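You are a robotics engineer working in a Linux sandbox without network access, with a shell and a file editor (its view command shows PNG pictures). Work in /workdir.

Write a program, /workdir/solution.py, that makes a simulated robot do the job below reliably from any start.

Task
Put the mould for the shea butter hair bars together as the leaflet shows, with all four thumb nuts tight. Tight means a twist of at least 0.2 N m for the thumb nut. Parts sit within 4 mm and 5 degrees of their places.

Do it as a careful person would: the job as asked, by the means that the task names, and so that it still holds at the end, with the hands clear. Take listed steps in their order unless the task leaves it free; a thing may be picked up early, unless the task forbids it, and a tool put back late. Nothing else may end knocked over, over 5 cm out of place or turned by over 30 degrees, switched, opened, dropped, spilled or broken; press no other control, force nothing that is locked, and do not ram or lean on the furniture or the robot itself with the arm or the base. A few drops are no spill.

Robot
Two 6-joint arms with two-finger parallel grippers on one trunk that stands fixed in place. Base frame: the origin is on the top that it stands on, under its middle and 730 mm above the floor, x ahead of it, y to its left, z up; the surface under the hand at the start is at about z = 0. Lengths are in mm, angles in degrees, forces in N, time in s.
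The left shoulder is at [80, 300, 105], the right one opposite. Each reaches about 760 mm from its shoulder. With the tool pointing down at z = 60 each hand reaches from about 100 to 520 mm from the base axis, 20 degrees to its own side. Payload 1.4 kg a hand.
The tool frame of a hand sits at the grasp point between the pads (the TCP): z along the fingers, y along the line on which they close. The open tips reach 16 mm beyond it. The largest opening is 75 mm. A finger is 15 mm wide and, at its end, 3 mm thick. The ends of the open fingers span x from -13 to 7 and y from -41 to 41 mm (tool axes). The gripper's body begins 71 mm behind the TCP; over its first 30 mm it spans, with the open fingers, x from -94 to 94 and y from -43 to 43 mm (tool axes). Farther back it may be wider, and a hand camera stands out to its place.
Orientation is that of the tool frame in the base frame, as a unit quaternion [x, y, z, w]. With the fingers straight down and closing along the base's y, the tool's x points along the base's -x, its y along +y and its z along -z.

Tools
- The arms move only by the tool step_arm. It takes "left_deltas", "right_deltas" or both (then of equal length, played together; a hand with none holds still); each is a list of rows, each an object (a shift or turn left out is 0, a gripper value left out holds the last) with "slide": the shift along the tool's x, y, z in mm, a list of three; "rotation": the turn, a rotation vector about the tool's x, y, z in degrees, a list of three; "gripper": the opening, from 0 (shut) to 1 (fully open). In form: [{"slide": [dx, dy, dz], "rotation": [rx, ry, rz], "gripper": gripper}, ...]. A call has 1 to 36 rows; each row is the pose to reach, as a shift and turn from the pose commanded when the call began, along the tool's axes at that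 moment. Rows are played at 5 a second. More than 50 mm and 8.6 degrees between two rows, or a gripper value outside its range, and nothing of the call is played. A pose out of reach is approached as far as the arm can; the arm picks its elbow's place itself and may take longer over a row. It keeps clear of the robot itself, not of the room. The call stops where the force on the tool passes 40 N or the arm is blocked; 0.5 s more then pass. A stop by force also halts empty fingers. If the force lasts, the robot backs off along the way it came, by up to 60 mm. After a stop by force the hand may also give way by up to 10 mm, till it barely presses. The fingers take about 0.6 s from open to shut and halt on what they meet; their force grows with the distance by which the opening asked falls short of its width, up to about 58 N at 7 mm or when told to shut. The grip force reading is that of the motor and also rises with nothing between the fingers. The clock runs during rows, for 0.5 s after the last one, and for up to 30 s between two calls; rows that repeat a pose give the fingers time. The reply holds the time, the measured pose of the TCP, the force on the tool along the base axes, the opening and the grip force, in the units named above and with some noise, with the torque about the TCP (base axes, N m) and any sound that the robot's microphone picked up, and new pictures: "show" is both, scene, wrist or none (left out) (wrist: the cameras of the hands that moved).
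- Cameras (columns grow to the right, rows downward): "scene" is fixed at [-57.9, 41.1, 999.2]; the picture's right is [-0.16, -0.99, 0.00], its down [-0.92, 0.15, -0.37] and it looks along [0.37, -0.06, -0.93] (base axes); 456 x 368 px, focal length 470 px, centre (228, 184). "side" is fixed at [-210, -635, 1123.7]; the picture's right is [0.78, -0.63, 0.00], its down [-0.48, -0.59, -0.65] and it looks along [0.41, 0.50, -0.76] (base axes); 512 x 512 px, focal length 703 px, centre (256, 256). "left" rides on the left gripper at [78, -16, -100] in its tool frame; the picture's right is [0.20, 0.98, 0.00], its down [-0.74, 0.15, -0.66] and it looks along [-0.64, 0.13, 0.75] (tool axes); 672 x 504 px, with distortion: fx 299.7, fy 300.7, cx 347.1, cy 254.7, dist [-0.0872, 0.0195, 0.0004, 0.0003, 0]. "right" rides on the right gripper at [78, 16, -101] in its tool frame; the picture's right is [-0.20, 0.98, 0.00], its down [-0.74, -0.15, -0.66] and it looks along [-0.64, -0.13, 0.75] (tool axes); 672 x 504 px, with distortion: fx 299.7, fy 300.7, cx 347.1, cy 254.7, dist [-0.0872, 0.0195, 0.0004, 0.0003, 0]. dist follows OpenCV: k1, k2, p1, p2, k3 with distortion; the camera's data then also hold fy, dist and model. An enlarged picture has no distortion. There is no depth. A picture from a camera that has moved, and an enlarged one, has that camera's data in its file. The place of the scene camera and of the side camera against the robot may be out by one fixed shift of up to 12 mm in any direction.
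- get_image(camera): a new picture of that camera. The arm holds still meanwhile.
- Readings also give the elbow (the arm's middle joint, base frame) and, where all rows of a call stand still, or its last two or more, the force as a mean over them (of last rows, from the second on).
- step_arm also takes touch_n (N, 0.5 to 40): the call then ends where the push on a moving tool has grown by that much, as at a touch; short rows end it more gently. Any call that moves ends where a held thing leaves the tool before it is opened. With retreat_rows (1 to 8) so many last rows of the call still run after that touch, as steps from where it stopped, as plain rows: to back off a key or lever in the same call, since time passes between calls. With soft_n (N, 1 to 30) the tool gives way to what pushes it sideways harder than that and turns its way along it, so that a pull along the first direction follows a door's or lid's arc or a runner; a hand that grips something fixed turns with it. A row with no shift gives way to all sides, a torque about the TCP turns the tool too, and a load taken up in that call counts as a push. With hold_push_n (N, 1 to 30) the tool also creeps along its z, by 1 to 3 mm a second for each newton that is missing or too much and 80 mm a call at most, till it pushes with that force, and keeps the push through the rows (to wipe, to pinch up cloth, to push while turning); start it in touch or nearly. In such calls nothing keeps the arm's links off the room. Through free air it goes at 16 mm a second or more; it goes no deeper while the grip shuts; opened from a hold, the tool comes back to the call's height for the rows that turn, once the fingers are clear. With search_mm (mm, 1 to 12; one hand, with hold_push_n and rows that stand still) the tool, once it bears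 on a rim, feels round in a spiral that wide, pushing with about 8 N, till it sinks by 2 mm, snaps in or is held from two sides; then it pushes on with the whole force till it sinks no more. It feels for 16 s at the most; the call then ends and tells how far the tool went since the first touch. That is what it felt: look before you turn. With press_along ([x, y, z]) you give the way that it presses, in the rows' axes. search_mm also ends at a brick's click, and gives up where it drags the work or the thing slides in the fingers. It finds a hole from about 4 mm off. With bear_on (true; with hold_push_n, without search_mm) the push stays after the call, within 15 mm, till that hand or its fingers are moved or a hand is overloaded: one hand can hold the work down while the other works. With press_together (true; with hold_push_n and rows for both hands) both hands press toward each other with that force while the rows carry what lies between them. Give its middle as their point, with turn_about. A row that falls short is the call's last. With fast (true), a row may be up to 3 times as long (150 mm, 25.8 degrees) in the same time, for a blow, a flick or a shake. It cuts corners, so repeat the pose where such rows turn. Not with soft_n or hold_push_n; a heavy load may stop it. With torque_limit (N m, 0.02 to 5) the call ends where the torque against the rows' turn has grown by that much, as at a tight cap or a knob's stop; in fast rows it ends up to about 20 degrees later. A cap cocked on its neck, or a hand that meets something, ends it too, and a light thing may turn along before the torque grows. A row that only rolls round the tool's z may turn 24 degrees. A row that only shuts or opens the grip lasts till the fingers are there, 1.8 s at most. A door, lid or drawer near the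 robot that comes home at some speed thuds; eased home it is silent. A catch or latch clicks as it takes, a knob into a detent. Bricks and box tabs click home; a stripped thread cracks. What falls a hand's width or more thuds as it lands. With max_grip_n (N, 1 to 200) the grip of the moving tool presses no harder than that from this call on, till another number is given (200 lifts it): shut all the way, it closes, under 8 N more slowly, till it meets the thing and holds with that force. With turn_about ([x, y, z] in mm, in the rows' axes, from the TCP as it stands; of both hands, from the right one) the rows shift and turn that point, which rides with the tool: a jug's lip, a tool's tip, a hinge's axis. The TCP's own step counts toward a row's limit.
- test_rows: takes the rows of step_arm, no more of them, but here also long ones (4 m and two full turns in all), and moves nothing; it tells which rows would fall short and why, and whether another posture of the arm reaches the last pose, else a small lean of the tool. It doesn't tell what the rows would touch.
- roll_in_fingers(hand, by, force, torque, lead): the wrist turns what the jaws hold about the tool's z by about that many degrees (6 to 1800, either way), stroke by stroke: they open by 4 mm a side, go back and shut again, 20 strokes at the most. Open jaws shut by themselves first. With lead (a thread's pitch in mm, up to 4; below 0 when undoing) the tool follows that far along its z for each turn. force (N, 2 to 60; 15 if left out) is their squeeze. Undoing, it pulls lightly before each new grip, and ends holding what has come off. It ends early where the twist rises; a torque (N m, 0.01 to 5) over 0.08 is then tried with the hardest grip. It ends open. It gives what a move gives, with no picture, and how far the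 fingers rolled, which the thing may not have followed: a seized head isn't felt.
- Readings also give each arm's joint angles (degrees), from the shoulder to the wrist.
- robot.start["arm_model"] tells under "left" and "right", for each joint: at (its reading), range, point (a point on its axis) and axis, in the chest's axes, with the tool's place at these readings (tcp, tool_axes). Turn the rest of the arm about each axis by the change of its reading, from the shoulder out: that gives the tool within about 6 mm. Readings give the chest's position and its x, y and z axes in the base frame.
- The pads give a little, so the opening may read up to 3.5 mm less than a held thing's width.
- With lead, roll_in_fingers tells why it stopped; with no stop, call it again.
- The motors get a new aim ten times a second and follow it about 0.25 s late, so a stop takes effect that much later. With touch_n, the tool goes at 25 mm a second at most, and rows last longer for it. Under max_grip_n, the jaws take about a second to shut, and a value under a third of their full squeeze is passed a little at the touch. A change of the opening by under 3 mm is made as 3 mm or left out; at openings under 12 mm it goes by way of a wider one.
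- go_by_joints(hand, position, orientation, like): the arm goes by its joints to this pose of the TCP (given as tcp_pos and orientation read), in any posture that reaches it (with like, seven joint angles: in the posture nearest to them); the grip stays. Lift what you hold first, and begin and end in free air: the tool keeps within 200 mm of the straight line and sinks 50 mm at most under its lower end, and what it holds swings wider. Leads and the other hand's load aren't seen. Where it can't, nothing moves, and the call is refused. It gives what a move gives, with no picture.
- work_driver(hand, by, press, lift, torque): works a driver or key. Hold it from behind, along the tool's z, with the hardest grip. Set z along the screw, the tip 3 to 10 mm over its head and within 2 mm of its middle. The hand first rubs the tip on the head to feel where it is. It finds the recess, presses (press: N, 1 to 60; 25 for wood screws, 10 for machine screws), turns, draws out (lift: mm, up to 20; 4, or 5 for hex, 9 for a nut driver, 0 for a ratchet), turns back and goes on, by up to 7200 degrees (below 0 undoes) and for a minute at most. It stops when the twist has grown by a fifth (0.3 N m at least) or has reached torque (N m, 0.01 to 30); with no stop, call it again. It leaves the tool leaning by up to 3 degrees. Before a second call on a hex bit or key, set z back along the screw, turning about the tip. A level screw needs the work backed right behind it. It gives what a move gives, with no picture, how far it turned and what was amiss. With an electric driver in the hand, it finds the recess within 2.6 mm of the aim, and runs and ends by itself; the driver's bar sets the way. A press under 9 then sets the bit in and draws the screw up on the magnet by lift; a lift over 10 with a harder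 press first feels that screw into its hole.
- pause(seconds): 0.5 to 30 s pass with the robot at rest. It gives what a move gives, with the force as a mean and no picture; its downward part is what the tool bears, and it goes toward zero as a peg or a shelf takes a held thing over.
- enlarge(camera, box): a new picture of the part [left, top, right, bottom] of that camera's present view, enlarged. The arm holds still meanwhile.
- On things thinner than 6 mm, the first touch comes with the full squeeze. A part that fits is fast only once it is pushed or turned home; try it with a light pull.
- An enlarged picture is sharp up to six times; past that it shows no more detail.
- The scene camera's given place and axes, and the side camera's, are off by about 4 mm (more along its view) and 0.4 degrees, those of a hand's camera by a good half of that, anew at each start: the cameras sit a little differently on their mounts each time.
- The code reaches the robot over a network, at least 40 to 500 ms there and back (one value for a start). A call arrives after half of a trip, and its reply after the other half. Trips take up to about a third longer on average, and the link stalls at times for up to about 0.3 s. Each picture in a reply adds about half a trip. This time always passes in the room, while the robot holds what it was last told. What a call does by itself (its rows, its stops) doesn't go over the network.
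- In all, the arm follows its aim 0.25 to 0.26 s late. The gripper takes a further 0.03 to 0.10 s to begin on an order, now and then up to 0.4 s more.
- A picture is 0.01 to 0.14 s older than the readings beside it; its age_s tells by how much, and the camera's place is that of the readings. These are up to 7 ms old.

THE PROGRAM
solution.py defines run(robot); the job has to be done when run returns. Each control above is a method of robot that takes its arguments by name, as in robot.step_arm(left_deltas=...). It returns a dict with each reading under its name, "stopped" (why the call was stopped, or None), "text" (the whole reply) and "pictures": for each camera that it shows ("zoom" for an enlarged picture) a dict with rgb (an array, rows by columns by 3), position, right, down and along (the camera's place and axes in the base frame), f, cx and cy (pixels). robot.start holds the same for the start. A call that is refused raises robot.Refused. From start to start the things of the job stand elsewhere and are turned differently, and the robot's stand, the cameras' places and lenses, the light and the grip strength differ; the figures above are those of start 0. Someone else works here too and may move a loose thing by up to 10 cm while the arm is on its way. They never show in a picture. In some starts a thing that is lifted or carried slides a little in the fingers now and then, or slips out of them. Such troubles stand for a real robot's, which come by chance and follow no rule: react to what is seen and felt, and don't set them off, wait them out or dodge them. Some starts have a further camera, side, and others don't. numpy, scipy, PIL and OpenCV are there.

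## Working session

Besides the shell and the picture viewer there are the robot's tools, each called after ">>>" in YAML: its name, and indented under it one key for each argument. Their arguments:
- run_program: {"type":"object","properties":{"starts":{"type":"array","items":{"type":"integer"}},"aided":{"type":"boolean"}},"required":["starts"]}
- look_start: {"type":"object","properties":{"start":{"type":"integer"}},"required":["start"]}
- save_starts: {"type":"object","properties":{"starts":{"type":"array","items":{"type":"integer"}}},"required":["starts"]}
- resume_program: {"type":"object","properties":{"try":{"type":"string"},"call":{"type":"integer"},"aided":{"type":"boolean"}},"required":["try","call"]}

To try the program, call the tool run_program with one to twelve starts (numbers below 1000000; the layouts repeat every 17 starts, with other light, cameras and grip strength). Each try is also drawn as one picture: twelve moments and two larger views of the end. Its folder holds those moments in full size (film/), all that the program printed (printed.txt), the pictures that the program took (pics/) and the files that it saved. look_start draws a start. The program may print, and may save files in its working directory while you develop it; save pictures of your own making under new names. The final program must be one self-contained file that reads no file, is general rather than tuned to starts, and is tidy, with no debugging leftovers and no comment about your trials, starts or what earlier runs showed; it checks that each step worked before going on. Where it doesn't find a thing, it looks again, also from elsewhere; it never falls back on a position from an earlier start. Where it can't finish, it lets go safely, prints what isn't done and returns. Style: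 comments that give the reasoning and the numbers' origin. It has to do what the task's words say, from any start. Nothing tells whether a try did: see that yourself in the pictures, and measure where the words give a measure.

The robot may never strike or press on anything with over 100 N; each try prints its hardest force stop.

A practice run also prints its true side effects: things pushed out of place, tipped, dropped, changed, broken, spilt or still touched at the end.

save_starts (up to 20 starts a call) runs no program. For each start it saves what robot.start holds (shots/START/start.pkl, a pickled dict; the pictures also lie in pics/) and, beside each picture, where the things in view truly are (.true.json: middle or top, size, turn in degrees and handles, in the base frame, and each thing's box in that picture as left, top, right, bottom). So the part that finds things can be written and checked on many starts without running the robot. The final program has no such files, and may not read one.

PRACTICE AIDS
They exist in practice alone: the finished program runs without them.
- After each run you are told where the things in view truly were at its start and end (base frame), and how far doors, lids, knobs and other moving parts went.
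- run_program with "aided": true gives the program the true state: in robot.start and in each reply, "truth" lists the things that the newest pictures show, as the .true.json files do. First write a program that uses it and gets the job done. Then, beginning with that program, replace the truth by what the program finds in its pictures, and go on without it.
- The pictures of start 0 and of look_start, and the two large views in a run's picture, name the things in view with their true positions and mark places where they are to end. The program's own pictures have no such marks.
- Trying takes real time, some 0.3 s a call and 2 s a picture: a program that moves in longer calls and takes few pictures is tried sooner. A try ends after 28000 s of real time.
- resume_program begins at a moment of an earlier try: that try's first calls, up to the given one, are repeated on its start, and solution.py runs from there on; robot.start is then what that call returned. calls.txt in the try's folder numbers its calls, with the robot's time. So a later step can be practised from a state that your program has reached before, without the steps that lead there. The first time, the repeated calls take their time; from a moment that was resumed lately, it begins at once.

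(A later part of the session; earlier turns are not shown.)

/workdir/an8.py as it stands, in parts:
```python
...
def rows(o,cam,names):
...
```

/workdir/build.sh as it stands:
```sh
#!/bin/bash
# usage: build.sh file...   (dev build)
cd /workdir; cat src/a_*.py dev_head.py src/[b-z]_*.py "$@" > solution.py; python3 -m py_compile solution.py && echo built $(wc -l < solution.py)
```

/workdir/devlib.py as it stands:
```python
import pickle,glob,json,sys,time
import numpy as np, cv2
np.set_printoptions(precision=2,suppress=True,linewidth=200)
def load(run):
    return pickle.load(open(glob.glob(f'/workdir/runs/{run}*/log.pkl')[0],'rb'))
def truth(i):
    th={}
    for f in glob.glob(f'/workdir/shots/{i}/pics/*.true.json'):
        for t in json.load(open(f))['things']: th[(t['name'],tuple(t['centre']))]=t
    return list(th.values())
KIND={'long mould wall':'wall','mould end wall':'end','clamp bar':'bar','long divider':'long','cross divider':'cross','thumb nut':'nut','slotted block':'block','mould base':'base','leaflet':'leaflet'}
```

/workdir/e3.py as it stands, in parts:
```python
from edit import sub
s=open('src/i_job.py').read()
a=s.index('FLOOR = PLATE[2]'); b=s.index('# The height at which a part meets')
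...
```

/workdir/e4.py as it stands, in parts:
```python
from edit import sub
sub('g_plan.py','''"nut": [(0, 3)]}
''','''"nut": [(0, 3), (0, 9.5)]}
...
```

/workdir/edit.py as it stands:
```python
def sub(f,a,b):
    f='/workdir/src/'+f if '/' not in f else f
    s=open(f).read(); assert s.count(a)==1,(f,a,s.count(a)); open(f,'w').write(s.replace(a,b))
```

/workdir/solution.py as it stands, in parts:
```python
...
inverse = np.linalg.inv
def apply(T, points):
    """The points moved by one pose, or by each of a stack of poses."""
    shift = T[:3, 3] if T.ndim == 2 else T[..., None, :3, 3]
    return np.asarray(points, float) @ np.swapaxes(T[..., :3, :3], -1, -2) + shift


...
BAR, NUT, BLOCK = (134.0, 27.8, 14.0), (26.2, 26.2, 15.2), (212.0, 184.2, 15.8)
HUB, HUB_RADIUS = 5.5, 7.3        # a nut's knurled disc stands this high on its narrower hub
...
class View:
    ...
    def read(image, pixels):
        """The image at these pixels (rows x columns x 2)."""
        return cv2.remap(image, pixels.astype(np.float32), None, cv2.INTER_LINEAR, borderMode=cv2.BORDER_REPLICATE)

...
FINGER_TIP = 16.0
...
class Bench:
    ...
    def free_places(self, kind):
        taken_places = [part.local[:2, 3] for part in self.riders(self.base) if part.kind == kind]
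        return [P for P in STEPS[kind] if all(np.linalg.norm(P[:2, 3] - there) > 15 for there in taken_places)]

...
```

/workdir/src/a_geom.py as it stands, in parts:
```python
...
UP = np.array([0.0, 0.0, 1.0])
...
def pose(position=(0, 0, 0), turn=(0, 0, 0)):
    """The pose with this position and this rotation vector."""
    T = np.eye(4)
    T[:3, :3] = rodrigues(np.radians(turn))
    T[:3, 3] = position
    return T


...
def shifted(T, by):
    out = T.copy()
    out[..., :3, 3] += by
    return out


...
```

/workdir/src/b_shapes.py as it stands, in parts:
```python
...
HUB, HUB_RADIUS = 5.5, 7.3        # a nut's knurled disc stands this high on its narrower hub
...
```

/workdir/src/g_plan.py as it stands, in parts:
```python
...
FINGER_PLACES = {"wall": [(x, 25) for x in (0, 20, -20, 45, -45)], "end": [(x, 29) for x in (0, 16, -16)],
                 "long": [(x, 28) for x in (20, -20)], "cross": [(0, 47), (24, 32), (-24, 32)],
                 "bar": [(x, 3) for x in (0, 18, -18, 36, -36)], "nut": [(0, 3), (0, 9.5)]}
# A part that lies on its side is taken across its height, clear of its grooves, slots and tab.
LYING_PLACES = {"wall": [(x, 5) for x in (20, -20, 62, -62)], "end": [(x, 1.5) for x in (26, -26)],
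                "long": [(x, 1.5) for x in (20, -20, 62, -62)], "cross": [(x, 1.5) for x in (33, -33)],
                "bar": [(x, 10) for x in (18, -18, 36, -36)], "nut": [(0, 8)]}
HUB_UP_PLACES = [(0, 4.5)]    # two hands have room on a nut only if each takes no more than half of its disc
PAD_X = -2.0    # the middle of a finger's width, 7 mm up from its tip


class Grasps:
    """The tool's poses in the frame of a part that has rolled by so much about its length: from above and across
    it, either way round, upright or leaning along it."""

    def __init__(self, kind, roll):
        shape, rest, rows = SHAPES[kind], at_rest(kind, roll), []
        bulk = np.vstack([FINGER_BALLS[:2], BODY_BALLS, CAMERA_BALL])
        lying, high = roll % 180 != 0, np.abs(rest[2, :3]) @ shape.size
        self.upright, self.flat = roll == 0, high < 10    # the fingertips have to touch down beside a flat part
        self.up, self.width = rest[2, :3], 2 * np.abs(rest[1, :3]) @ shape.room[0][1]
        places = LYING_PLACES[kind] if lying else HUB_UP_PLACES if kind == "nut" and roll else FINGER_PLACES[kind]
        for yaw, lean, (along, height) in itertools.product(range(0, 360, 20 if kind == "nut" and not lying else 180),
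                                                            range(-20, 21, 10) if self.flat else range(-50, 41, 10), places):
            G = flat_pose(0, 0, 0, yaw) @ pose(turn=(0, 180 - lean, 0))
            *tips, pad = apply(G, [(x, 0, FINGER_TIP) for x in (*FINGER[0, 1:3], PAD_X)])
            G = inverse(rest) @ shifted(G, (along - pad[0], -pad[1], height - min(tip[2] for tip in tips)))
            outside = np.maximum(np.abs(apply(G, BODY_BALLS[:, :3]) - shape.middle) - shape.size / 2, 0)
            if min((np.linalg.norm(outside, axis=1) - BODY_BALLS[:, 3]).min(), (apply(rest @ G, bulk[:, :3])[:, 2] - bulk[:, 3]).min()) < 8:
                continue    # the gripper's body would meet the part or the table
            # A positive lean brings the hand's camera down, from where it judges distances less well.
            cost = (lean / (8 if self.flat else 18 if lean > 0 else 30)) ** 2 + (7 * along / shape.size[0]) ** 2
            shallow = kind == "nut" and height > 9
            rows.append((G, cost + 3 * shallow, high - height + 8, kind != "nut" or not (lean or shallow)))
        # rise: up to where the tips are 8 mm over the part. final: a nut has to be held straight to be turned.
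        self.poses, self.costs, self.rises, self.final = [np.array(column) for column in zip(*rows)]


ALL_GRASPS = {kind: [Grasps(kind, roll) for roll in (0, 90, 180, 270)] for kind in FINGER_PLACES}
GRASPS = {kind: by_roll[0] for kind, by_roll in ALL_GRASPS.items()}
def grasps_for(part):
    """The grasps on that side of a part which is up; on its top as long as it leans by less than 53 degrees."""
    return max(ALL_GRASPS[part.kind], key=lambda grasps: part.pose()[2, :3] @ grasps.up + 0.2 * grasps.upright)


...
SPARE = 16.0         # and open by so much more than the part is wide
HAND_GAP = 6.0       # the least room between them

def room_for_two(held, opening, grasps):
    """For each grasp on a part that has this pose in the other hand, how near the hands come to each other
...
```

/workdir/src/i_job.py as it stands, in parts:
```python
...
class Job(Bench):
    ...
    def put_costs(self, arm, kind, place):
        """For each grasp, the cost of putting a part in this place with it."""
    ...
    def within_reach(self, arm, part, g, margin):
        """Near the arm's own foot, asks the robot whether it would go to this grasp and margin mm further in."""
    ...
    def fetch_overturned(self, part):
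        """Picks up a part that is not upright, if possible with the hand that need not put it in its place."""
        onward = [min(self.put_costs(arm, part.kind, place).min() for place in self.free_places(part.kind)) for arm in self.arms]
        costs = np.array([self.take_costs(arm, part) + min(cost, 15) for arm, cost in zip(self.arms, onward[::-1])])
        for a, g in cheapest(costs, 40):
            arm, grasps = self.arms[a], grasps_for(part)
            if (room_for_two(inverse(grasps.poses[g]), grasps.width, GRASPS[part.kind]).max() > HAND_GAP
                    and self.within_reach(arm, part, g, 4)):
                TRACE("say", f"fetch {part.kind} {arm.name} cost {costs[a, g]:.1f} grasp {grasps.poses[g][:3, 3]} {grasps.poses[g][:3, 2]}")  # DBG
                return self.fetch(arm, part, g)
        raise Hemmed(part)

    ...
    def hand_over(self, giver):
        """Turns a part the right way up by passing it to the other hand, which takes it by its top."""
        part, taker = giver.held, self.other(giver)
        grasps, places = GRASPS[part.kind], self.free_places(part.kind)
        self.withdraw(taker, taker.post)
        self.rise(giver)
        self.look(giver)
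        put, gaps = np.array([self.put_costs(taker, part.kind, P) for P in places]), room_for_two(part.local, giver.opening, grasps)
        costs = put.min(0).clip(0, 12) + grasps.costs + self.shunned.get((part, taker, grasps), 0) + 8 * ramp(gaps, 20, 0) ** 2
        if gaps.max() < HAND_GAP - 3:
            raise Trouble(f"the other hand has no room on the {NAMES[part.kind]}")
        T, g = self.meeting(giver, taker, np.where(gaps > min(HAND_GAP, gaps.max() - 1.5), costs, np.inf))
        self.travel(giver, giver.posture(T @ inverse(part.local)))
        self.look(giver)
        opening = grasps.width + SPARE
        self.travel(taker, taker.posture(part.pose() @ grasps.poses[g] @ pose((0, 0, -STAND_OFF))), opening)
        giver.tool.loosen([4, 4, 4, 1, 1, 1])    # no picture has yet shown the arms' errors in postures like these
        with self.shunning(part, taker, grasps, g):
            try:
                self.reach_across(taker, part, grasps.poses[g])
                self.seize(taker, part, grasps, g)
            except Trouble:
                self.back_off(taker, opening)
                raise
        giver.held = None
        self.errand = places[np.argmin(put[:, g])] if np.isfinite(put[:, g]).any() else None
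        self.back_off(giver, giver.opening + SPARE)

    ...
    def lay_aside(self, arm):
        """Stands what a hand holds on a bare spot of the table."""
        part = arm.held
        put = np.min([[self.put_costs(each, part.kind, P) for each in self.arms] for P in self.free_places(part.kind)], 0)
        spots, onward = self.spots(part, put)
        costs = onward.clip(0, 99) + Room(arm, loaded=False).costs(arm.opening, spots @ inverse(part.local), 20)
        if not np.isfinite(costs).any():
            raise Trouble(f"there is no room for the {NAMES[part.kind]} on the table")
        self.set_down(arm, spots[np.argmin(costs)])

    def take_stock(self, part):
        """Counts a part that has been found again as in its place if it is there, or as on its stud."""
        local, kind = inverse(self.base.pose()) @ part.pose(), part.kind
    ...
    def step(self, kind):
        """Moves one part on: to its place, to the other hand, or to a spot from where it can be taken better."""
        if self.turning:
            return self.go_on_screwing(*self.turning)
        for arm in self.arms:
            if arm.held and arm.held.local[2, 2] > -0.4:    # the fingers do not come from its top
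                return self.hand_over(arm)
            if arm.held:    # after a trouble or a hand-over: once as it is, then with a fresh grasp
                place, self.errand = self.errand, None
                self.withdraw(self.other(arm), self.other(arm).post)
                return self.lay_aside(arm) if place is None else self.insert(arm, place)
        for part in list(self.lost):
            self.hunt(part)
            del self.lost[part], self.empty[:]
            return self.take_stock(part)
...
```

View /workdir/v/a.png

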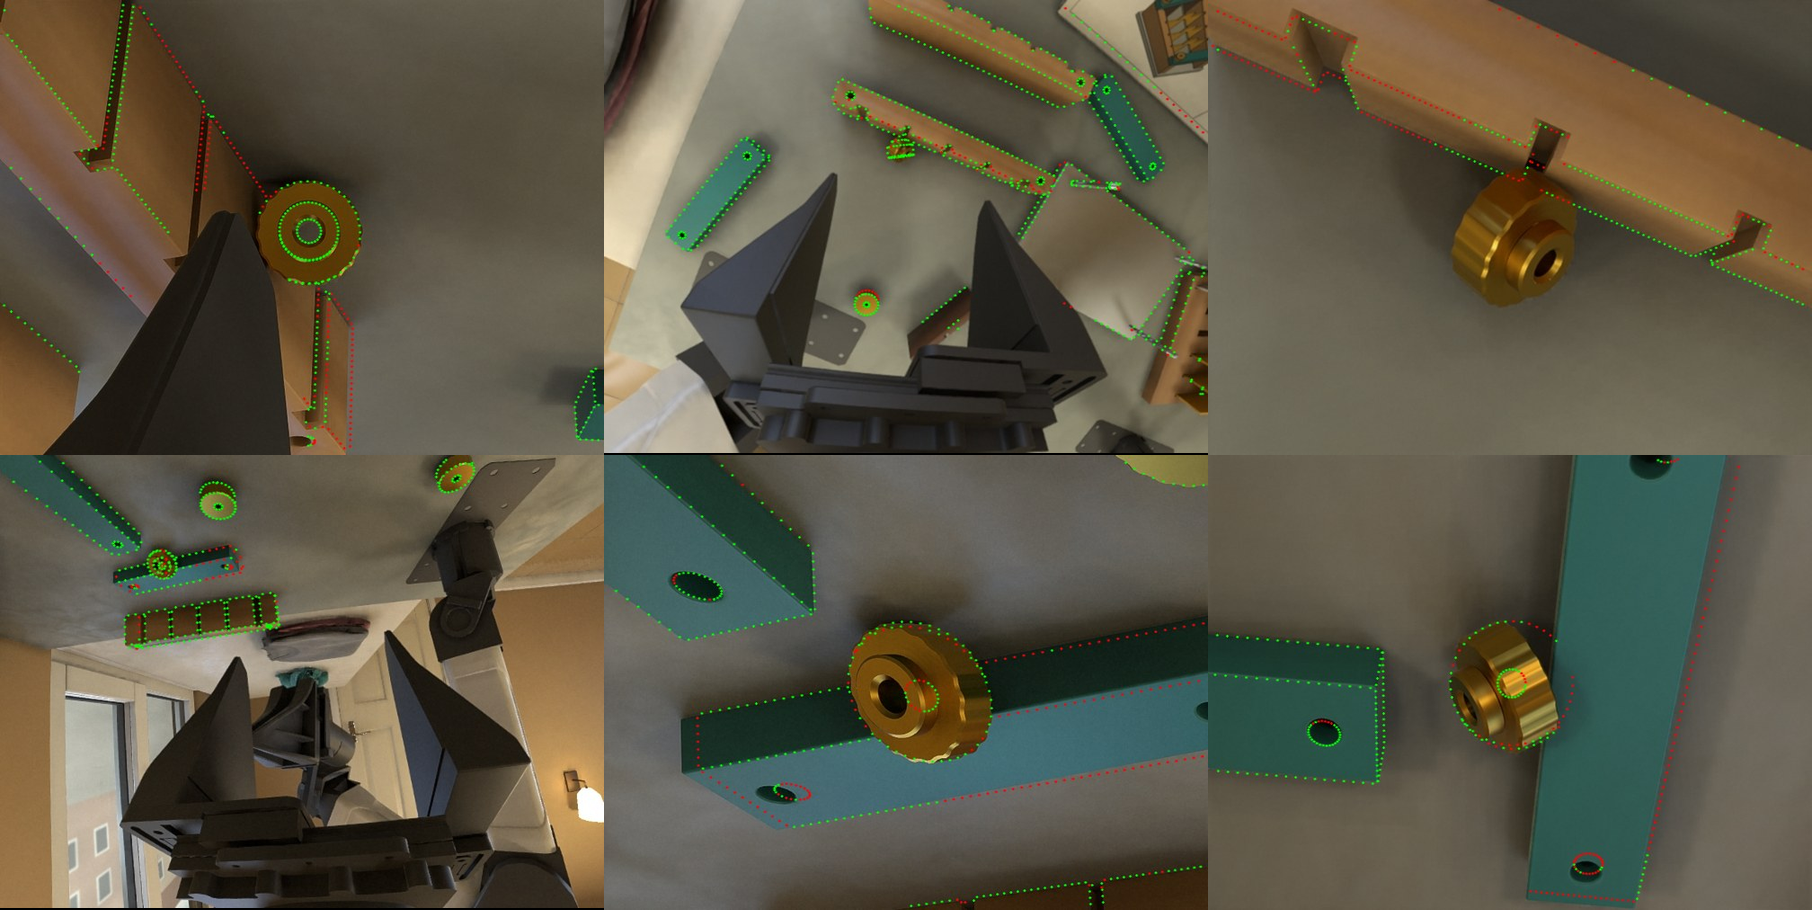

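```bash
cd /workdir; cat > p1.py <<'E'
from edit import sub
sub('g_plan.py','''# A part that lies on its side is taken across its height, clear of its grooves, slots and tab.
''','''# A part that lies on its side is taken across its height, clear of its grooves, slots and tab; a nut across its disc.
''')
sub('g_plan.py','''"bar": [(x, 10) for x in (18, -18, 36, -36)], "nut": [(0, 8)]}''','''"bar": [(x, 10) for x in (18, -18, 36, -36)], "nut": [(0, 3)]}''')
sub('g_plan.py','''        self.up, self.width = rest[2, :3], 2 * np.abs(rest[1, :3]) @ shape.room[0][1]
        places = LYING_PLACES[kind] if lying else HUB_UP_PLACES if kind == "nut" and roll else FINGER_PLACES[kind]
        for yaw, lean, (along, height) in itertools.product(range(0, 360, 20 if kind == "nut" and not lying else 180),
                                                            range(-20, 21, 10) if self.flat else range(-50, 41, 10), places):
''','''        self.up, self.width = rest[2, :3], NUT[0] if kind == "nut" else 2 * np.abs(rest[1, :3]) @ shape.room[0][1]
        places = LYING_PLACES[kind] if lying else HUB_UP_PLACES if kind == "nut" and roll else FINGER_PLACES[kind]
        yaws = (0, 180) if kind != "nut" else (90, 270) if lying else range(0, 360, 20)
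        leans = range(-20, 21, 10) if self.flat else range(-50, 41, 10)
        for yaw, lean, (along, height) in itertools.product(yaws, leans, places):
''')
sub('g_plan.py','''                continue    # the gripper's body would meet the part or the table
''','''                continue    # the gripper's body would meet the part or the table
            if kind == "nut" and not (from_top(G) if lying else apply(rest @ G, (PAD_X, 0, FINGER_TIP))[2] < high - HUB * (roll > 0) - 4):
                continue    # a nut on its rim could not be stood up, or a flat one's disc would get under 4 mm of the pads
''')
sub('g_plan.py','''class Grasps:
''','''def from_top(grasp):
    """Whether the fingers come from a part's top, within 66 degrees, so that this hand can stand it up."""
    return grasp[2, 2] < -0.4


class Grasps:
''')
sub('i_job.py','''            arm, grasps = self.arms[a], grasps_for(part)
            if (room_for_two(inverse(grasps.poses[g]), grasps.width, GRASPS[part.kind]).max() > HAND_GAP
                    and self.within_reach(arm, part, g, 4)):
''','''            arm, grasp = self.arms[a], grasps.poses[g]
            useful = from_top(grasp) or room_for_two(inverse(grasp), grasps.width, GRASPS[part.kind]).max() > HAND_GAP
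            if useful and self.within_reach(arm, part, g, 4):
''')
sub('i_job.py','''        onward = [min(self.put_costs(arm, part.kind, place).min() for place in self.free_places(part.kind)) for arm in self.arms]
''','''        grasps, places = grasps_for(part), self.free_places(part.kind)
        onward = [min(self.put_costs(arm, part.kind, place).min() for place in places) for arm in self.arms]
''')
sub('i_job.py','''            if arm.held and arm.held.local[2, 2] > -0.4:    # the fingers do not come from its top
''','''            if arm.held and not from_top(inverse(arm.held.local)):
''')
E
python3 p1.py; ./build.sh r_inj.py; cat > t31.py <<'E'
import sys,time
from devlib import *
exec(open('solution.py').read())
for r in range(4):
    g=ALL_GRASPS['nut'][r]
    print(r*90,len(g.poses),g.width,g.flat,g.up)
    for i,(G,c) in enumerate(zip(g.poses,g.costs)):
        if r in(1,3) or i<len(g.poses)/18:
            ro=room_for_two(inverse(G),g.width,GRASPS['nut']); b=np.argsort(-ro)[:1]
            L=inverse(G)
            print('  ',G[:3,3].round(1),G[:3,2].round(2).tolist(),G[:3,1].round(2),'%.1f'%c,'pad',apply(G,(PAD_X,0,16)),'lean %.0f'%math.degrees(math.atan2(L[0,2],-L[2,2])),'room %.1f'%ro.max(),(ro>6).sum(),GRASPS['nut'].poses[b[0]][:3,3] if r==2 else '')
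E
python3 t31.py
```

```text
built 2697
0 216 26.2 False [0. 0. 1.]
   [ 6.3  0.  20.2] [-0.5, 0.0, -0.87] [0. 1. 0.] 1.0 pad [0.  0.  5.3] lean 30 room -33.9 0 
   [ 3.6  0.  20.3] [-0.34, 0.0, -0.94] [0. 1. 0.] 0.4 pad [0.  0.  4.6] lean 20 room -38.1 0 
   [ 3.6  0.  26.8] [-0.34, 0.0, -0.94] [0. 1. 0.] 3.4 pad [ 0.   0.  11.1] lean 20 room -36.5 0 
   [ 0.8  0.  19.9] [-0.17, 0.0, -0.98] [0. 1. 0.] 0.1 pad [0.  0.  3.8] lean 10 room -36.5 0 
   [ 0.8  0.  26.4] [-0.17, 0.0, -0.98] [0. 1. 0.] 3.1 pad [ 0.   0.  10.3] lean 10 room -38.1 0 
   [-2.  0. 19.] [0.0, 0.0, -1.0] [0. 1. 0.] 0.0 pad [0. 0. 3.] lean -0 room -39.0 0 
   [-2.   0.  25.5] [0.0, 0.0, -1.0] [0. 1. 0.] 3.0 pad [0.  0.  9.5] lean -0 room -39.1 0 
   [-4.7  0.  20. ] [0.17, 0.0, -0.98] [0. 1. 0.] 0.3 pad [0.  0.  4.6] lean -10 room -43.6 0 
   [-4.7  0.  26.5] [0.17, 0.0, -0.98] [0. 1. 0.] 3.3 pad [ 0.   0.  11.1] lean -10 room -41.0 0 
   [-7.4  0.  20.5] [0.34, 0.0, -0.94] [0. 1. 0.] 1.2 pad [0.  0.  6.2] lean -20 room -38.1 0 
   [-9.7  0.  20.5] [0.5, 0.0, -0.87] [0. 1. 0.] 2.8 pad [0.  0.  7.7] lean -30 room -35.9 0 
   [-11.8   0.   19.9] [0.64, 0.0, -0.77] [0. 1. 0.] 4.9 pad [0. 0. 9.] lean -40 room -22.2 0 
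90 3 26.2 False [0. 1. 0.]
   [-0.   7.4 17.3] [0.0, -0.87, -0.5] [-1.  0. -0.] 2.8 pad [ 0.  -5.4  7.6] lean 60 room -3.4 0 
   [-0.   6.8 19.4] [0.0, -0.77, -0.64] [-1.  0. -0.] 4.9 pad [ 0.  -4.1  7.6] lean 50 room -9.4 0 
   [-0.   7.1 13.9] [0.0, -0.87, -0.5] [ 1. -0.  0.] 1.0 pad [ 0.  -7.8  7.6] lean -60 room -9.2 0 
180 36 26.2 False [ 0.  0. -1.]
   [ 0.8  0.  -6.2] [-0.17, -0.0, 0.98] [ 0. -1. -0.] 0.1 pad [ 0.  -0.   9.9] lean -170 room 7.3 8 [ 0.1 -0.8 26.4]
   [-2.   0.  -5.3] [0.0, -0.0, 1.0] [ 0. -1. -0.] 0.0 pad [ 0.  -0.  10.7] lean 180 room 6.9 6 [-0.6  3.5 26.8]
270 3 26.2 False [ 0. -1. -0.]
   [ 0.  -7.1 13.9] [-0.0, 0.87, -0.5] [-1. -0.  0.] 1.0 pad [0.  7.8 7.6] lean -60 room -9.2 0 
   [ 0.  -7.4 17.3] [-0.0, 0.87, -0.5] [ 1.  0. -0.] 2.8 pad [0.  5.4 7.6] lean 60 room -3.4 0 
   [ 0.  -6.8 19.4] [-0.0, 0.77, -0.64] [ 1.  0. -0.] 4.9 pad [0.  4.1 7.6] lean 50 room -9.4 0 
```

```bash
cd /workdir; grep -h "plan nut" runs/02[01]_*/log.txt | sed 's/.*spot/spot/' | sed 's/\[ */[/g' | awk '{print $2, $8}' | sort | uniq -c; cat > t32.py <<'E'
from devlib import *
exec(open('solution.py').read())
for hh in (3,4,4.5):
  for th in (3,6,7,8,9.5):
    HUB_UP_PLACES[:]=[(0,hh)]; FINGER_PLACES['nut']=[(0,th)]
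    g,t=Grasps('nut',180),Grasps('nut',0); n=len(g.poses)//18; m=len(t.poses)//18
    print(hh,th,[(round(float(G[0,2]),2),room_for_two(inverse(G),g.width,t).reshape(18,m).max(0).round(1).tolist()) for G in g.poses[:n]][:3], [round(float(G[0,2]),2) for G in t.poses[:m]] if hh==3 else '')
E
python3 t32.py
```

```text
     87 0 19.
      6 0 19.]
      4 1 19.
      3 1 19.9]
      2 1 19.]
      1 1 20.
      2 1 20.2]
      4 1 20.3]
      1 1 20.5]
3 3 [(-0.5, [1.3, 3.0, 2.0, 2.4, 4.6, 5.3, 5.2, 4.8]), (-0.34, [3.0, 3.9, 2.5, 3.3, 4.6, 4.3, 4.0, 3.8]), (-0.17, [2.0, 2.5, 3.3, 3.9, 3.6, 3.2, 2.9, 2.8])] [-0.5, -0.34, -0.17, 0.0, 0.17, 0.34, 0.5, 0.64]
3 6 [(-0.5, [3.6, 4.4, 3.2, 3.8, 5.9, 6.0, 6.2]), (-0.34, [4.4, 5.0, 3.6, 4.5, 4.7, 4.8, 5.0]), (-0.17, [3.2, 3.6, 4.4, 4.2, 4.0, 4.0, 3.9])] [-0.5, -0.34, -0.17, 0.0, 0.17, 0.34, 0.5]
3 7 [(-0.5, [4.4, 4.9, 3.5, 4.3, 6.3, 6.4]), (-0.34, [4.9, 5.6, 4.1, 5.0, 4.9, 5.0]), (-0.17, [3.5, 4.1, 4.8, 4.1, 4.0, 4.1])] [-0.5, -0.34, -0.17, 0.0, 0.17, 0.34]
3 8 [(-0.5, [5.3, 5.5, 4.0, 5.0, 6.8, 7.0]), (-0.34, [5.5, 6.2, 4.8, 5.3, 5.3, 5.4]), (-0.17, [4.0, 4.8, 5.3, 4.2, 4.2, 4.2])] [-0.5, -0.34, -0.17, 0.0, 0.17, 0.34]
3 9.5 [(-0.5, [6.5, 5.0, 6.0, 7.5]), (-0.34, [7.3, 5.9, 6.0, 6.1]), (-0.17, [5.9, 6.3, 4.7, 4.7])] [-0.34, -0.17, 0.0, 0.17]
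4 3 [(-0.34, [3.7, 4.2, 3.0, 3.6, 4.5, 4.6, 4.4, 4.2]), (-0.17, [2.4, 3.0, 3.8, 4.3, 3.8, 3.4, 3.1, 3.0]), (0.0, [3.0, 3.6, 4.3, 3.9, 3.4, 3.6, 3.8, 3.6])] 
4 6 [(-0.34, [4.9, 5.6, 4.1, 5.0, 4.9, 5.0, 5.3]), (-0.17, [3.5, 4.1, 4.8, 4.1, 4.0, 4.1, 4.3]), (0.0, [4.3, 5.0, 4.1, 4.5, 4.4, 4.5, 4.8])] 
4 7 [(-0.34, [5.5, 6.2, 4.8, 5.3, 5.3, 5.4]), (-0.17, [4.0, 4.8, 5.3, 4.2, 4.2, 4.2]), (0.0, [5.0, 5.3, 4.2, 4.8, 4.8, 4.9])] 
4 8 [(-0.34, [6.1, 6.9, 5.5, 5.8, 5.8, 5.9]), (-0.17, [4.7, 5.5, 5.9, 4.5, 4.4, 4.6]), (0.0, [5.6, 5.8, 4.5, 5.3, 5.3, 5.5])] 
4 9.5 [(-0.34, [8.0, 6.7, 6.6, 6.6]), (-0.17, [6.7, 7.0, 5.3, 5.3]), (0.0, [6.6, 5.3, 6.2, 6.2])] 
4.5 3 [(-0.17, [2.6, 3.3, 3.9, 4.4, 3.9, 3.5, 3.3, 3.1]), (0.0, [3.2, 3.8, 4.4, 3.9, 3.8, 3.9, 4.1, 3.9])] 
4.5 6 [(-0.17, [3.7, 4.4, 5.0, 4.2, 4.1, 4.1, 4.4]), (0.0, [4.6, 5.1, 4.2, 4.6, 4.6, 4.7, 5.0])] 
4.5 7 [(-0.17, [4.3, 5.1, 5.6, 4.4, 4.3, 4.4]), (0.0, [5.3, 5.5, 4.4, 5.1, 5.1, 5.2])] 
4.5 8 [(-0.17, [5.0, 5.9, 6.3, 4.7, 4.7, 4.8]), (0.0, [6.0, 6.0, 4.7, 5.6, 5.6, 5.7])] 
4.5 9.5 [(-0.17, [7.1, 7.3, 5.6, 5.6]), (0.0, [6.9, 5.6, 6.5, 6.5])] 
```

```bash
cd /workdir; cat > p2.py <<'E'
from edit import sub
sub('g_plan.py','''"nut": [(0, 3), (0, 9.5)]}''','''"nut": [(0, 3)]}''')
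sub('g_plan.py','''HUB_UP_PLACES = [(0, 4.5)]    # two hands have room on a nut only if each takes no more than half of its disc
''','')
sub('g_plan.py','''        places = LYING_PLACES[kind] if lying else HUB_UP_PLACES if kind == "nut" and roll else FINGER_PLACES[kind]
        yaws = (0, 180) if kind != "nut" else (90, 270) if lying else range(0, 360, 20)
        leans = range(-20, 21, 10) if self.flat else range(-50, 41, 10)
        for yaw, lean, (along, height) in itertools.product(yaws, leans, places):
''','''        # The grasps on a nut whose hub is up lie square to those from its top, so that two hands have room on it.
        yaws = (0, 180) if kind != "nut" else (90, 270) if lying else np.arange(0, 360, 20) + roll / 2
        leans = range(-20, 21, 10) if self.flat else range(-50, 41, 10)
        for yaw, lean, (along, height) in itertools.product(yaws, leans, (LYING_PLACES if lying else FINGER_PLACES)[kind]):
''')
sub('g_plan.py','''            shallow = kind == "nut" and height > 9
            rows.append((G, cost + 3 * shallow, high - height + 8, kind != "nut" or not (lean or shallow)))
''','''            rows.append((G, cost, high - height + 8, kind != "nut" or not lean))
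''')
sub('g_plan.py','''HAND_GAP = 6.0       # the least room between them''','''HAND_GAP = 3.0       # the least room between them; on a nut there is no more than 5''')
sub('i_job.py','''        if gaps.max() < HAND_GAP - 3:
''','''        if gaps.max() < HAND_GAP / 3:
''')
sub('i_job.py','''np.where(gaps > min(HAND_GAP, gaps.max() - 1.5), costs, np.inf))''','''np.where(gaps > min(2 * HAND_GAP, gaps.max() - 1.5), costs, np.inf))''')
E
python3 p2.py; ./build.sh r_inj.py; cat > t32.py <<'E'
from devlib import *
exec(open('solution.py').read())
g,t=Grasps('nut',180),Grasps('nut',0); n=len(g.poses)//18; m=len(t.poses)//18
print([round(float(G[0,2]),2) for G in t.poses[:m]])
for G,c in zip(g.poses[:n],g.costs):
    r=room_for_two(inverse(G),g.width,t)
    print(round(float(np.linalg.norm(G[:2,2])),2),'%.1f'%c,r.reshape(18,m).max(0).round(1).tolist(),(r>r.max()-1.5).sum(), r.reshape(18,m)[:,3].round(1).tolist())
E
python3 t32.py; cat t25.py
```

```text
built 2695
[-0.5, -0.34, -0.17, 0.0, 0.17, 0.34, 0.5, 0.64]
0.5 1.0 [2.1, 1.2, 3.1, 3.8, 3.6, 3.0, 2.8, 3.0] 16 [3.8, 0.0, -2.2, -1.7, -2.6, -2.6, -1.7, -2.2, 0.0, 3.8, -0.7, -1.7, -2.0, -2.7, -2.7, -2.0, -1.7, -0.7]
0.34 0.4 [1.2, 3.0, 4.3, 3.8, 3.7, 3.8, 3.7, 3.4] 14 [3.8, 0.5, -1.2, -2.1, -2.8, -2.8, -2.1, -1.2, 0.5, 3.8, 0.3, -1.4, -2.2, -2.7, -2.7, -2.2, -1.4, 0.3]
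0.17 0.1 [3.1, 4.3, 5.5, 4.4, 4.3, 4.4, 4.7, 4.7] 14 [4.4, 1.2, -2.7, -2.2, -2.9, -2.9, -2.2, -2.7, 1.2, 4.4, 0.2, -2.3, -1.9, -2.9, -2.9, -1.9, -2.3, 0.2]
0.0 0.0 [3.8, 3.8, 4.4, 5.4, 5.4, 5.5, 4.9, 4.4] 12 [5.4, 1.3, -1.4, -1.5, -1.8, -1.8, -1.5, -1.4, 1.3, 5.4, 0.8, -1.5, -1.6, -1.8, -1.8, -1.6, -1.5, 0.8]
0.17 0.3 [3.6, 3.7, 4.3, 5.4, 6.0, 5.4, 4.8, 4.3] 8 [5.4, 0.5, -1.4, -2.6, -2.9, -2.9, -2.6, -1.4, 0.5, 5.4, 0.9, -2.0, -3.0, -2.8, -2.8, -3.0, -2.0, 0.9]
import sys
src=open('t17.py').read().split("for i in map(int,sys.argv[2:]):")[0]
exec(src)
def straight(self,T,step=0,opening=None,free=True):
    start=self.tool.pose(); q=self.posture(np.array([blend(start,T,s) for s in np.linspace(0,1,6)]))
    if np.isnan(q).any(): raise Trouble('straight out of reach')
    if self.leeway(q).min()<0: print('   straight leeway',self.leeway(q).min())
    tele(self,q[-1])
Arm.straight=straight
def grip(self,opening,force=200,relax=False): self.opening=opening if opening else WIDTH[0]
Arm.grip=grip; WIDTH=[0]
Bench.look=lambda s,a:None; Bench.sight=lambda *a,**k:None
def reach(s,arm,part,grasp): arm.straight(part.pose()@grasp); WIDTH[0]=part.shape.size[1]; s.note=min(Room(arm,[part,s.other(arm)]).clearance(arm.q,40)[0],999)
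Job.reach_across=reach
Arm.nudge=lambda s,by:tele(s,s.q+by)
for i in map(int,sys.argv[2:]):
    j=build(i); j.choose_posts()
    for kind in STEPS:
        for roll in ((180,) if kind=='nut' else (90,) if kind=='bar' else (90,270)):
            t0=time.time(); saved=j.world.save(); LOG.clear()
            for a in j.arms: tele(a,a.post); a.held=None; a.opening=14
            part=[p for p in j.parts if p.kind==kind][rng.integers(len(STEPS[kind]))]; T=part.pose()
            for p,P in zip([p for p in j.parts if p.kind==kind and p is not part],np.array(STEPS[kind])[rng.permutation(len(STEPS[kind]))]): p.put(j.base,P,np.ones(6))
            for tr in range(40):
                P=flat_pose(*(T[:2,3]+rng.normal(size=2)*(12+tr)),0,yaw_of(T)+rng.normal()*10)@at_rest(kind,roll)
                P=shifted(P,j.level_under(apply(P,part.shape.middle))*UP)
                if Room(j.arms[0],[part,j.block]).distances(apply(P,hull_points(part.shape))).min()>1: break
            part.lie(P,1,1); WIDTH[0]=grasps_for(part).width; msg=''
            try:
                j.lost={part:P}; a,q,side=j.vantage(part.middle()*(1,1,0),P[:3,1],[]); j.travel(a,q,75); a,q,side2=j.vantage(part.middle()*(1,1,0),P[:3,1],[side]); j.withdraw(j.other(a),j.other(a).post); j.travel(a,q,75); j.lost={}
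                msg+='views %.2f %.2f %.2f '%(side[2],side2[2],side@side2)
                j.step(kind); giver=[a for a in j.arms if a.held][0]; msg+='fetched(%s) '%giver.name[0]
                j.step(kind); taker=j.other(giver); assert taker.held is part and giver.held is None; msg+='handed errand %s '%(j.errand is not None)
                j.withdraw(giver,giver.post); msg+='withdrawn '
                if j.errand is None:
                    j.step(kind); msg+='aside' if not giver.held else 'BACK errand %s'%(j.errand is not None)
                else:
                    opts=turned(kind,j.errand)
                    if kind=='nut': opts=j.arc(taker,part,shifted(j.errand,(STUD_TOP-j.errand[2,3])*UP),inverse(part.local))[0][4:5]
                    j.bring(taker,j.base.pose()@opts,ENTRY[kind]-j.errand[2,3]+HOVER); msg+='brought'
            except (Trouble,Hopeless) as e:
                msg+='!!! '+str(e)+' at %s block-rel %s'%(part.middle(),(inverse(j.block.pose())@part.pose())[:3,3])
                if 'no room for' in str(e): sp,on=j.spots(part,np.zeros((2,len(GRASPS[kind].poses)))); q=taker.posture(sp@inverse(part.local)); q=q[taker.leeway(q)>2]; print(len(sp),np.array(Room(taker,loaded=False).clearance(q,32)) if len(q) else '',taker.leeway(taker.posture(shifted(taker.tool_at(q),20*UP)))); msg+=' local %s %s'%(inverse(part.local)[:3,3],inverse(part.local)[:3,2].round(2).tolist())
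                if 'no hand' in str(e):
                    gs=grasps_for(part)
                    for a in j.arms:
                        q=a.posture(part.pose()@gs.poses); ok=a.leeway(q)>2
                        if ok.any(): msg+=' %s %s'%(a.name,np.array(Room(a,[part],planning=True).clearance(q[ok],gs.width+6)).max(1))
            costs=[l[1].split(' at ')[0].split(' grasp [')[0] for l in LOG if l[0]=='say' and l[1].startswith(('fetch','meeting cost'))]
            print(i,kind,roll,'z%.0f'%part.pose()[2,3],msg,costs,'%.0fs'%(time.time()-t0),flush=True)
            j.world.restore(saved); j.shunned={}; j.put_down=[]
            for a in j.arms: a.held=None
        for p,P in zip([p for p in j.parts if p.kind==kind],STEPS[kind]): p.put(j.base,P,np.ones(6))
```

```bash
cd /workdir; cat > p3.py <<'E'
from edit import sub
sub('i_job.py','''        spots, onward = self.spots(part, put)
        costs = onward.clip(0, 99)''','''        spots, onward = self.spots(part, put)
        if part.kind == "nut":
            # So near the table the hand can lean by -40 to 30 degrees. A nut that is let go askew rights itself from up
            # to 38 degrees, the angle at which its centre of mass (9.2 high) comes over the edge of its hub.
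            lean = math.degrees(math.atan2(part.local[0, 2], -part.local[2, 2]))
            askew = np.clip(lean, -40, 30) - lean
            spots = shifted(spots @ pose(turn=askew * part.local[1, :3]), HUB_RADIUS * abs(math.sin(math.radians(askew))) * UP)
        costs = onward.clip(0, 99)''')
E
python3 p3.py; ./build.sh r_inj.py
sed -e "s/for roll in ((180,) if kind=='nut' else (90,) if kind=='bar' else (90,270)):/for roll in ((180,90,270,180,90) if kind=='nut' else ()):/" \
 -e "s/j.step(kind); taker=j.other(giver); assert taker.held is part and giver.held is None; msg+='handed errand %s '%(j.errand is not None)/L=giver.held.local; msg+='lean %.0f '%math.degrees(math.atan2(L[0,2],-L[2,2])); j.step(kind); taker=j.other(giver)\n                if roll!=180: assert not giver.held and not taker.held; raise Trouble('OK stood up')\n                msg+='handed errand %s '%(j.errand is not None)/" t25.py > t33.py
(OMP_NUM_THREADS=1 python3 t33.py 1 0 1 2 3 4 5 > a.txt 2>&1 &  OMP_NUM_THREADS=1 python3 t33.py 2 6 7 8 9 10 11 > b.txt 2>&1; wait); cut -c1-260 a.txt b.txt
```

```text
built 2701
0 nut 180 z0 views 0.63 0.63 1.00 fetched(l) lean -180 handed errand False withdrawn aside ['fetch nut left cost 15.0', 'meeting cost 25.6 of which grasp 21.8'] 3s
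0 nut 90 z0 views 0.93 0.81 0.66 fetched(l) lean -60 !!! OK stood up at [190.  157.9   7.6] block-rel [-335.   405.9    0. ] ['fetch nut left cost 16.6'] 1s
0 nut 270 z0 views 0.63 0.63 1.00 fetched(l) lean 60 !!! OK stood up at [190.  218.    7.6] block-rel [-350.8  463.8    0. ] ['fetch nut left cost 26.3'] 1s
0 nut 180 z0 views 0.81 0.58 0.72 fetched(l) lean 180 handed errand False withdrawn aside ['fetch nut left cost 4.2', 'meeting cost 24.2 of which grasp 19.3'] 2s
0 nut 90 z0 views 0.93 0.81 0.66 fetched(l) lean 60 !!! OK stood up at [190.  127.9   7.6] block-rel [-327.1  376.9    0. ] ['fetch nut left cost 5.5'] 1s
Traceback (most recent call last):
  File "/workdir/t33.py", line 17, in <module>
    j=build(i); j.choose_posts()
  File "<string>", line 18, in build
IndexError: only integers, slices (`:`), ellipsis (`...`), numpy.newaxis (`None`) and integer or boolean arrays are valid indices
6 nut 180 z0 views 0.81 0.96 0.64 fetched(l) lean 180 handed errand False withdrawn aside ['fetch nut left cost 2.8', 'meeting cost 25.7 of which grasp 21.8'] 4s
6 nut 90 z0 views 1.00 0.81 0.77 fetched(l) lean 60 !!! OK stood up at [160.  111.4   7.6] block-rel [-90.5 410.5   0. ] ['fetch nut left cost 6.1'] 1s
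6 nut 270 z13 views 1.00 0.81 0.78 !!! no hand can take the thumb nut to its place at [314.  216.9  13.1] block-rel [ 61.3 517.7  13.1] left [-22.  132.4   3.1] [] 0s
6 nut 180 z0 views 0.58 0.58 1.00 fetched(l) lean 180 handed errand False withdrawn aside ['fetch nut left cost 15.1', 'meeting cost 25.4 of which grasp 21.8'] 3s
6 nut 90 z0 views 1.00 0.81 0.78 fetched(l) lean 60 !!! OK stood up at [160.  111.4   7.6] block-rel [-90.5 410.5   0. ] ['fetch nut left cost 5.6'] 1s
Traceback (most recent call last):
  File "/workdir/t33.py", line 17, in <module>
    j=build(i); j.choose_posts()
  File "<string>", line 16, in build
IndexError: index 7 is out of bounds for axis 0 with size 4
```

```bash
cd /workdir; sed -i 's/L=giver.held.local/LL=giver.held.local/; s/atan2(L\[0,2\],-L\[2,2\])/atan2(LL[0,2],-LL[2,2])/' t33.py
(OMP_NUM_THREADS=1 python3 t33.py 1 0 1 2 3 4 5 6 7 8 > a.txt 2>&1 &  OMP_NUM_THREADS=1 python3 t33.py 2 9 10 11 12 13 14 15 16 > b.txt 2>&1; wait); cat a.txt b.txt | grep -c "OK stood\|aside\|brought"; cat a.txt b.txt | grep -v "OK stood\|aside\|brought" | cut -c1-260; grep -h " 180 z" a.txt b.txt | sed 's/.*handed//' | cut -c1-120
```

```text
61
1 nut 90 z13 views 0.96 0.58 0.71 !!! no hand can take the thumb nut to its place at [151.3 202.3  13.1] block-rel [-106.4  358.9   13.1] left [-22.   44.4   3.1] [] 0s
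2 nut 270 z13 views 0.57 0.57 0.96 !!! no hand can take the thumb nut to its place at [148.8 327.2  13.1] block-rel [-252.8   82.9   13.1] left [-22.    1.2   3.1] [] 0s
2 nut 90 z13 views 1.00 0.57 0.62 !!! no hand can take the thumb nut to its place at [374.4 713.5  13.1] block-rel [-448.1  484.    13.1] [] 0s
3 nut 90 z13 views 1.00 0.58 0.64 !!! no hand can take the thumb nut to its place at [435.7 -31.6  13.1] block-rel [212.5 349.4  13.1] left [ -2.4 291.    3.7] [] 0s
4 nut 90 z13 views 0.96 0.58 0.72 !!! no hand can take the thumb nut to its place at [175.6 230.   13.1] block-rel [ 75.2 341.7  13. ] left [ 31.4 -30.6   3.7] right [-23.7 327.8   3.8] [] 0s
5 nut 90 z13 views 1.00 0.81 0.77 !!! no hand can take the thumb nut to its place at [373.2 413.8  13.1] block-rel [ 70. 734.  13.] [] 0s
5 nut 270 z13 views 0.94 0.58 0.69 !!! no hand can take the thumb nut to its place at [583.1 266.3  13.1] block-rel [302.9 603.   13.1] left [-11.6 298.    3.7] [] 0s
5 nut 90 z13 views 1.00 0.81 0.77 !!! no hand can take the thumb nut to its place at [428.7 431.2  13.1] block-rel [124.5 754.4  13. ] [] 0s
6 nut 270 z13 views 1.00 0.81 0.85 !!! no hand can take the thumb nut to its place at [296.7 193.   13.1] block-rel [ 50.7 496.9  13.1] left [  9.3 140.3   3. ] [] 0s
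7 nut 90 z13 views 1.00 0.81 0.80 !!! no hand can take the thumb nut to its place at [531.8 272.2  13.1] block-rel [317.4 597.4  13.1] [] 0s
8 nut 90 z13 views 1.00 0.58 0.65 !!! no hand can take the thumb nut to its place at [545.1 205.1  13.1] block-rel [-375.6  588.2   13.2] left [ -2.5 296.9   3.7] [] 0s
8 nut 270 z13 views 1.00 0.58 0.65 !!! no hand can take the thumb nut to its place at [529.6 209.5  13.1] block-rel [-382.3  565.5   13.2] [] 0s
9 nut 180 z15 !!! a part has gone out of reach at [ 82.2 466.3   7.6] block-rel [-246.1  476.5   15.2] [] 0s
9 nut 90 z13 views 1.00 0.81 0.83 !!! no hand can take the thumb nut to its place at [207.1 597.2  13.1] block-rel [-129.   608.2   13.1] [] 0s
9 nut 90 z13 views 1.00 0.81 0.78 !!! no hand can take the thumb nut to its place at [331.6 640.2  13.1] block-rel [-15.5 662.7  13.1] [] 0s
10 nut 90 z13 views 1.00 0.57 0.57 !!! no hand can take the thumb nut to its place at [163.6 164.6  13.1] block-rel [-22.  480.5  13. ] left [-20.9  87.6   3.1] [] 0s
10 nut 90 z13 views 0.96 0.57 0.69 !!! no hand can take the thumb nut to its place at [157.5 179.1  13.1] block-rel [-25.2 495.5  13. ] left [-0.7 77.3  3.1] [] 0s
12 nut 270 z13 views 1.00 0.57 0.60 !!! no hand can take the thumb nut to its place at [ 91.7 171.3  13.1] block-rel [-251.5   70.2   13.2] left [  6.6 -29.    3.7] [] 0s
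13 nut 90 z13 views 1.00 0.81 0.78 !!! no hand can take the thumb nut to its place at [291.7 657.8  13.1] block-rel [191.4 602.2  13.1] [] 0s
14 nut 90 z13 views 1.00 0.57 0.60 !!! no hand can take the thumb nut to its place at [474.4 584.4  13.1] block-rel [-216.2  773.1   13.1] [] 0s
14 nut 90 z13 views 0.57 0.56 0.43 !!! no hand can take the thumb nut to its place at [-29.2 228.1  13.1] block-rel [-485.7  213.3   13.1] left [ 34.1 -34.1   3.8] [] 1s
16 nut 90 z13 views 1.00 0.81 0.83 !!! no hand can take the thumb nut to its place at [287.6 465.4  13.1] block-rel [252.1 387.2  13.2] left [ 58.4 161.6   3. ] [] 0s
16 nut 270 z13 views 1.00 0.57 0.60 !!! no hand can take the thumb nut to its place at [258.7 738.5  13.1] block-rel [384.9 637.8  13.2] [] 0s
16 nut 90 z13 views 1.00 0.81 0.83 !!! no hand can take the thumb nut to its place at [290.  494.2  13.1] block-rel [270.9 409.1  13.2] left [ 88.3 176.4   3. ] [] 0s
 errand False withdrawn aside ['fetch nut left cost 15.0', 'meeting cost 25.6 of which grasp 21.8'] 3s
 errand False withdrawn aside ['fetch nut left cost 4.2', 'meeting cost 24.2 of which grasp 19.3'] 3s
 errand False withdrawn aside ['fetch nut left cost 16.1', 'meeting cost 22.7 of which grasp 19.3'] 3s
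 errand False withdrawn aside ['fetch nut left cost 15.8', 'meeting cost 25.1 of which grasp 19.4'] 3s
 errand False withdrawn aside ['fetch nut left cost 18.3', 'meeting cost 24.9 of which grasp 21.6'] 3s
 errand False withdrawn aside ['fetch nut left cost 26.6', 'meeting cost 25.7 of which grasp 21.8'] 3s
 errand False withdrawn aside ['fetch nut left cost 14.1', 'meeting cost 24.3 of which grasp 19.4'] 4s
 errand False withdrawn aside ['fetch nut left cost 3.3', 'meeting cost 24.5 of which grasp 19.4'] 4s
 errand False withdrawn aside ['fetch nut left cost 15.5', 'meeting cost 24.9 of which grasp 20.1'] 3s
 errand False withdrawn aside ['fetch nut left cost 15.1', 'meeting cost 24.4 of which grasp 21.6'] 3s
 errand False withdrawn aside ['fetch nut left cost 15.8', 'meeting cost 25.2 of which grasp 21.8'] 3s
 errand False withdrawn aside ['fetch nut left cost 2.7', 'meeting cost 25.7 of which grasp 21.8'] 3s
 errand False withdrawn aside ['fetch nut left cost 2.7', 'meeting cost 25.8 of which grasp 21.8'] 3s
 errand False withdrawn aside ['fetch nut left cost 2.7', 'meeting cost 24.9 of which grasp 19.4'] 3s
 errand False withdrawn aside ['fetch nut left cost 4.1', 'meeting cost 25.5 of which grasp 21.8'] 4s
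 errand False withdrawn aside ['fetch nut left cost 17.2', 'meeting cost 24.1 of which grasp 19.4'] 3s
 errand False withdrawn aside ['fetch nut left cost 4.6', 'meeting cost 25.7 of which grasp 21.8'] 3s
 errand False withdrawn aside ['fetch nut left cost 12.0', 'meeting cost 25.7 of which grasp 21.8'] 3s
9 nut 180 z15 !!! a part has gone out of reach at [ 82.2 466.3   7.6] block-rel [-246.1  476.5   15.2] [] 0s
 errand False withdrawn aside ['fetch nut left cost 15.9', 'meeting cost 25.6 of which grasp 21.8'] 3s
 errand False withdrawn aside ['fetch nut left cost 3.2', 'meeting cost 25.1 of which grasp 19.4'] 3s
 errand False withdrawn aside ['fetch nut left cost 3.5', 'meeting cost 25.7 of which grasp 21.8'] 4s
 errand False withdrawn aside ['fetch nut left cost 15.1', 'meeting cost 24.5 of which grasp 19.4'] 3s
 errand False withdrawn aside ['fetch nut left cost 15.1', 'meeting cost 24.6 of which grasp 19.4'] 3s
 errand False withdrawn aside ['fetch nut left cost 15.2', 'meeting cost 24.6 of which grasp 19.4'] 3s
 errand False withdrawn aside ['fetch nut left cost 22.7', 'meeting cost 21.8 of which grasp 17.2'] 4s
 errand False withdrawn aside ['fetch nut left cost 15.2', 'meeting cost 25.1 of which grasp 21.8'] 4s
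 errand False withdrawn aside ['fetch nut left cost 15.3', 'meeting cost 23.8 of which grasp 19.4'] 3s
 errand False withdrawn aside ['fetch nut left cost 3.0', 'meeting cost 25.2 of which grasp 21.8'] 4s
 errand False withdrawn aside ['fetch nut left cost 15.3', 'meeting cost 25.0 of which grasp 21.6'] 3s
 errand False withdrawn aside ['fetch nut left cost 15.0', 'meeting cost 25.8 of which grasp 21.8'] 3s
 errand False withdrawn aside ['fetch nut left cost 8.0', 'meeting cost 21.6 of which grasp 19.3'] 4s
 errand False withdrawn aside ['fetch nut left cost 17.4', 'meeting cost 24.8 of which grasp 21.6'] 3s
 errand False withdrawn aside ['fetch nut left cost 15.4', 'meeting cost 25.3 of which grasp 21.8'] 3s
```

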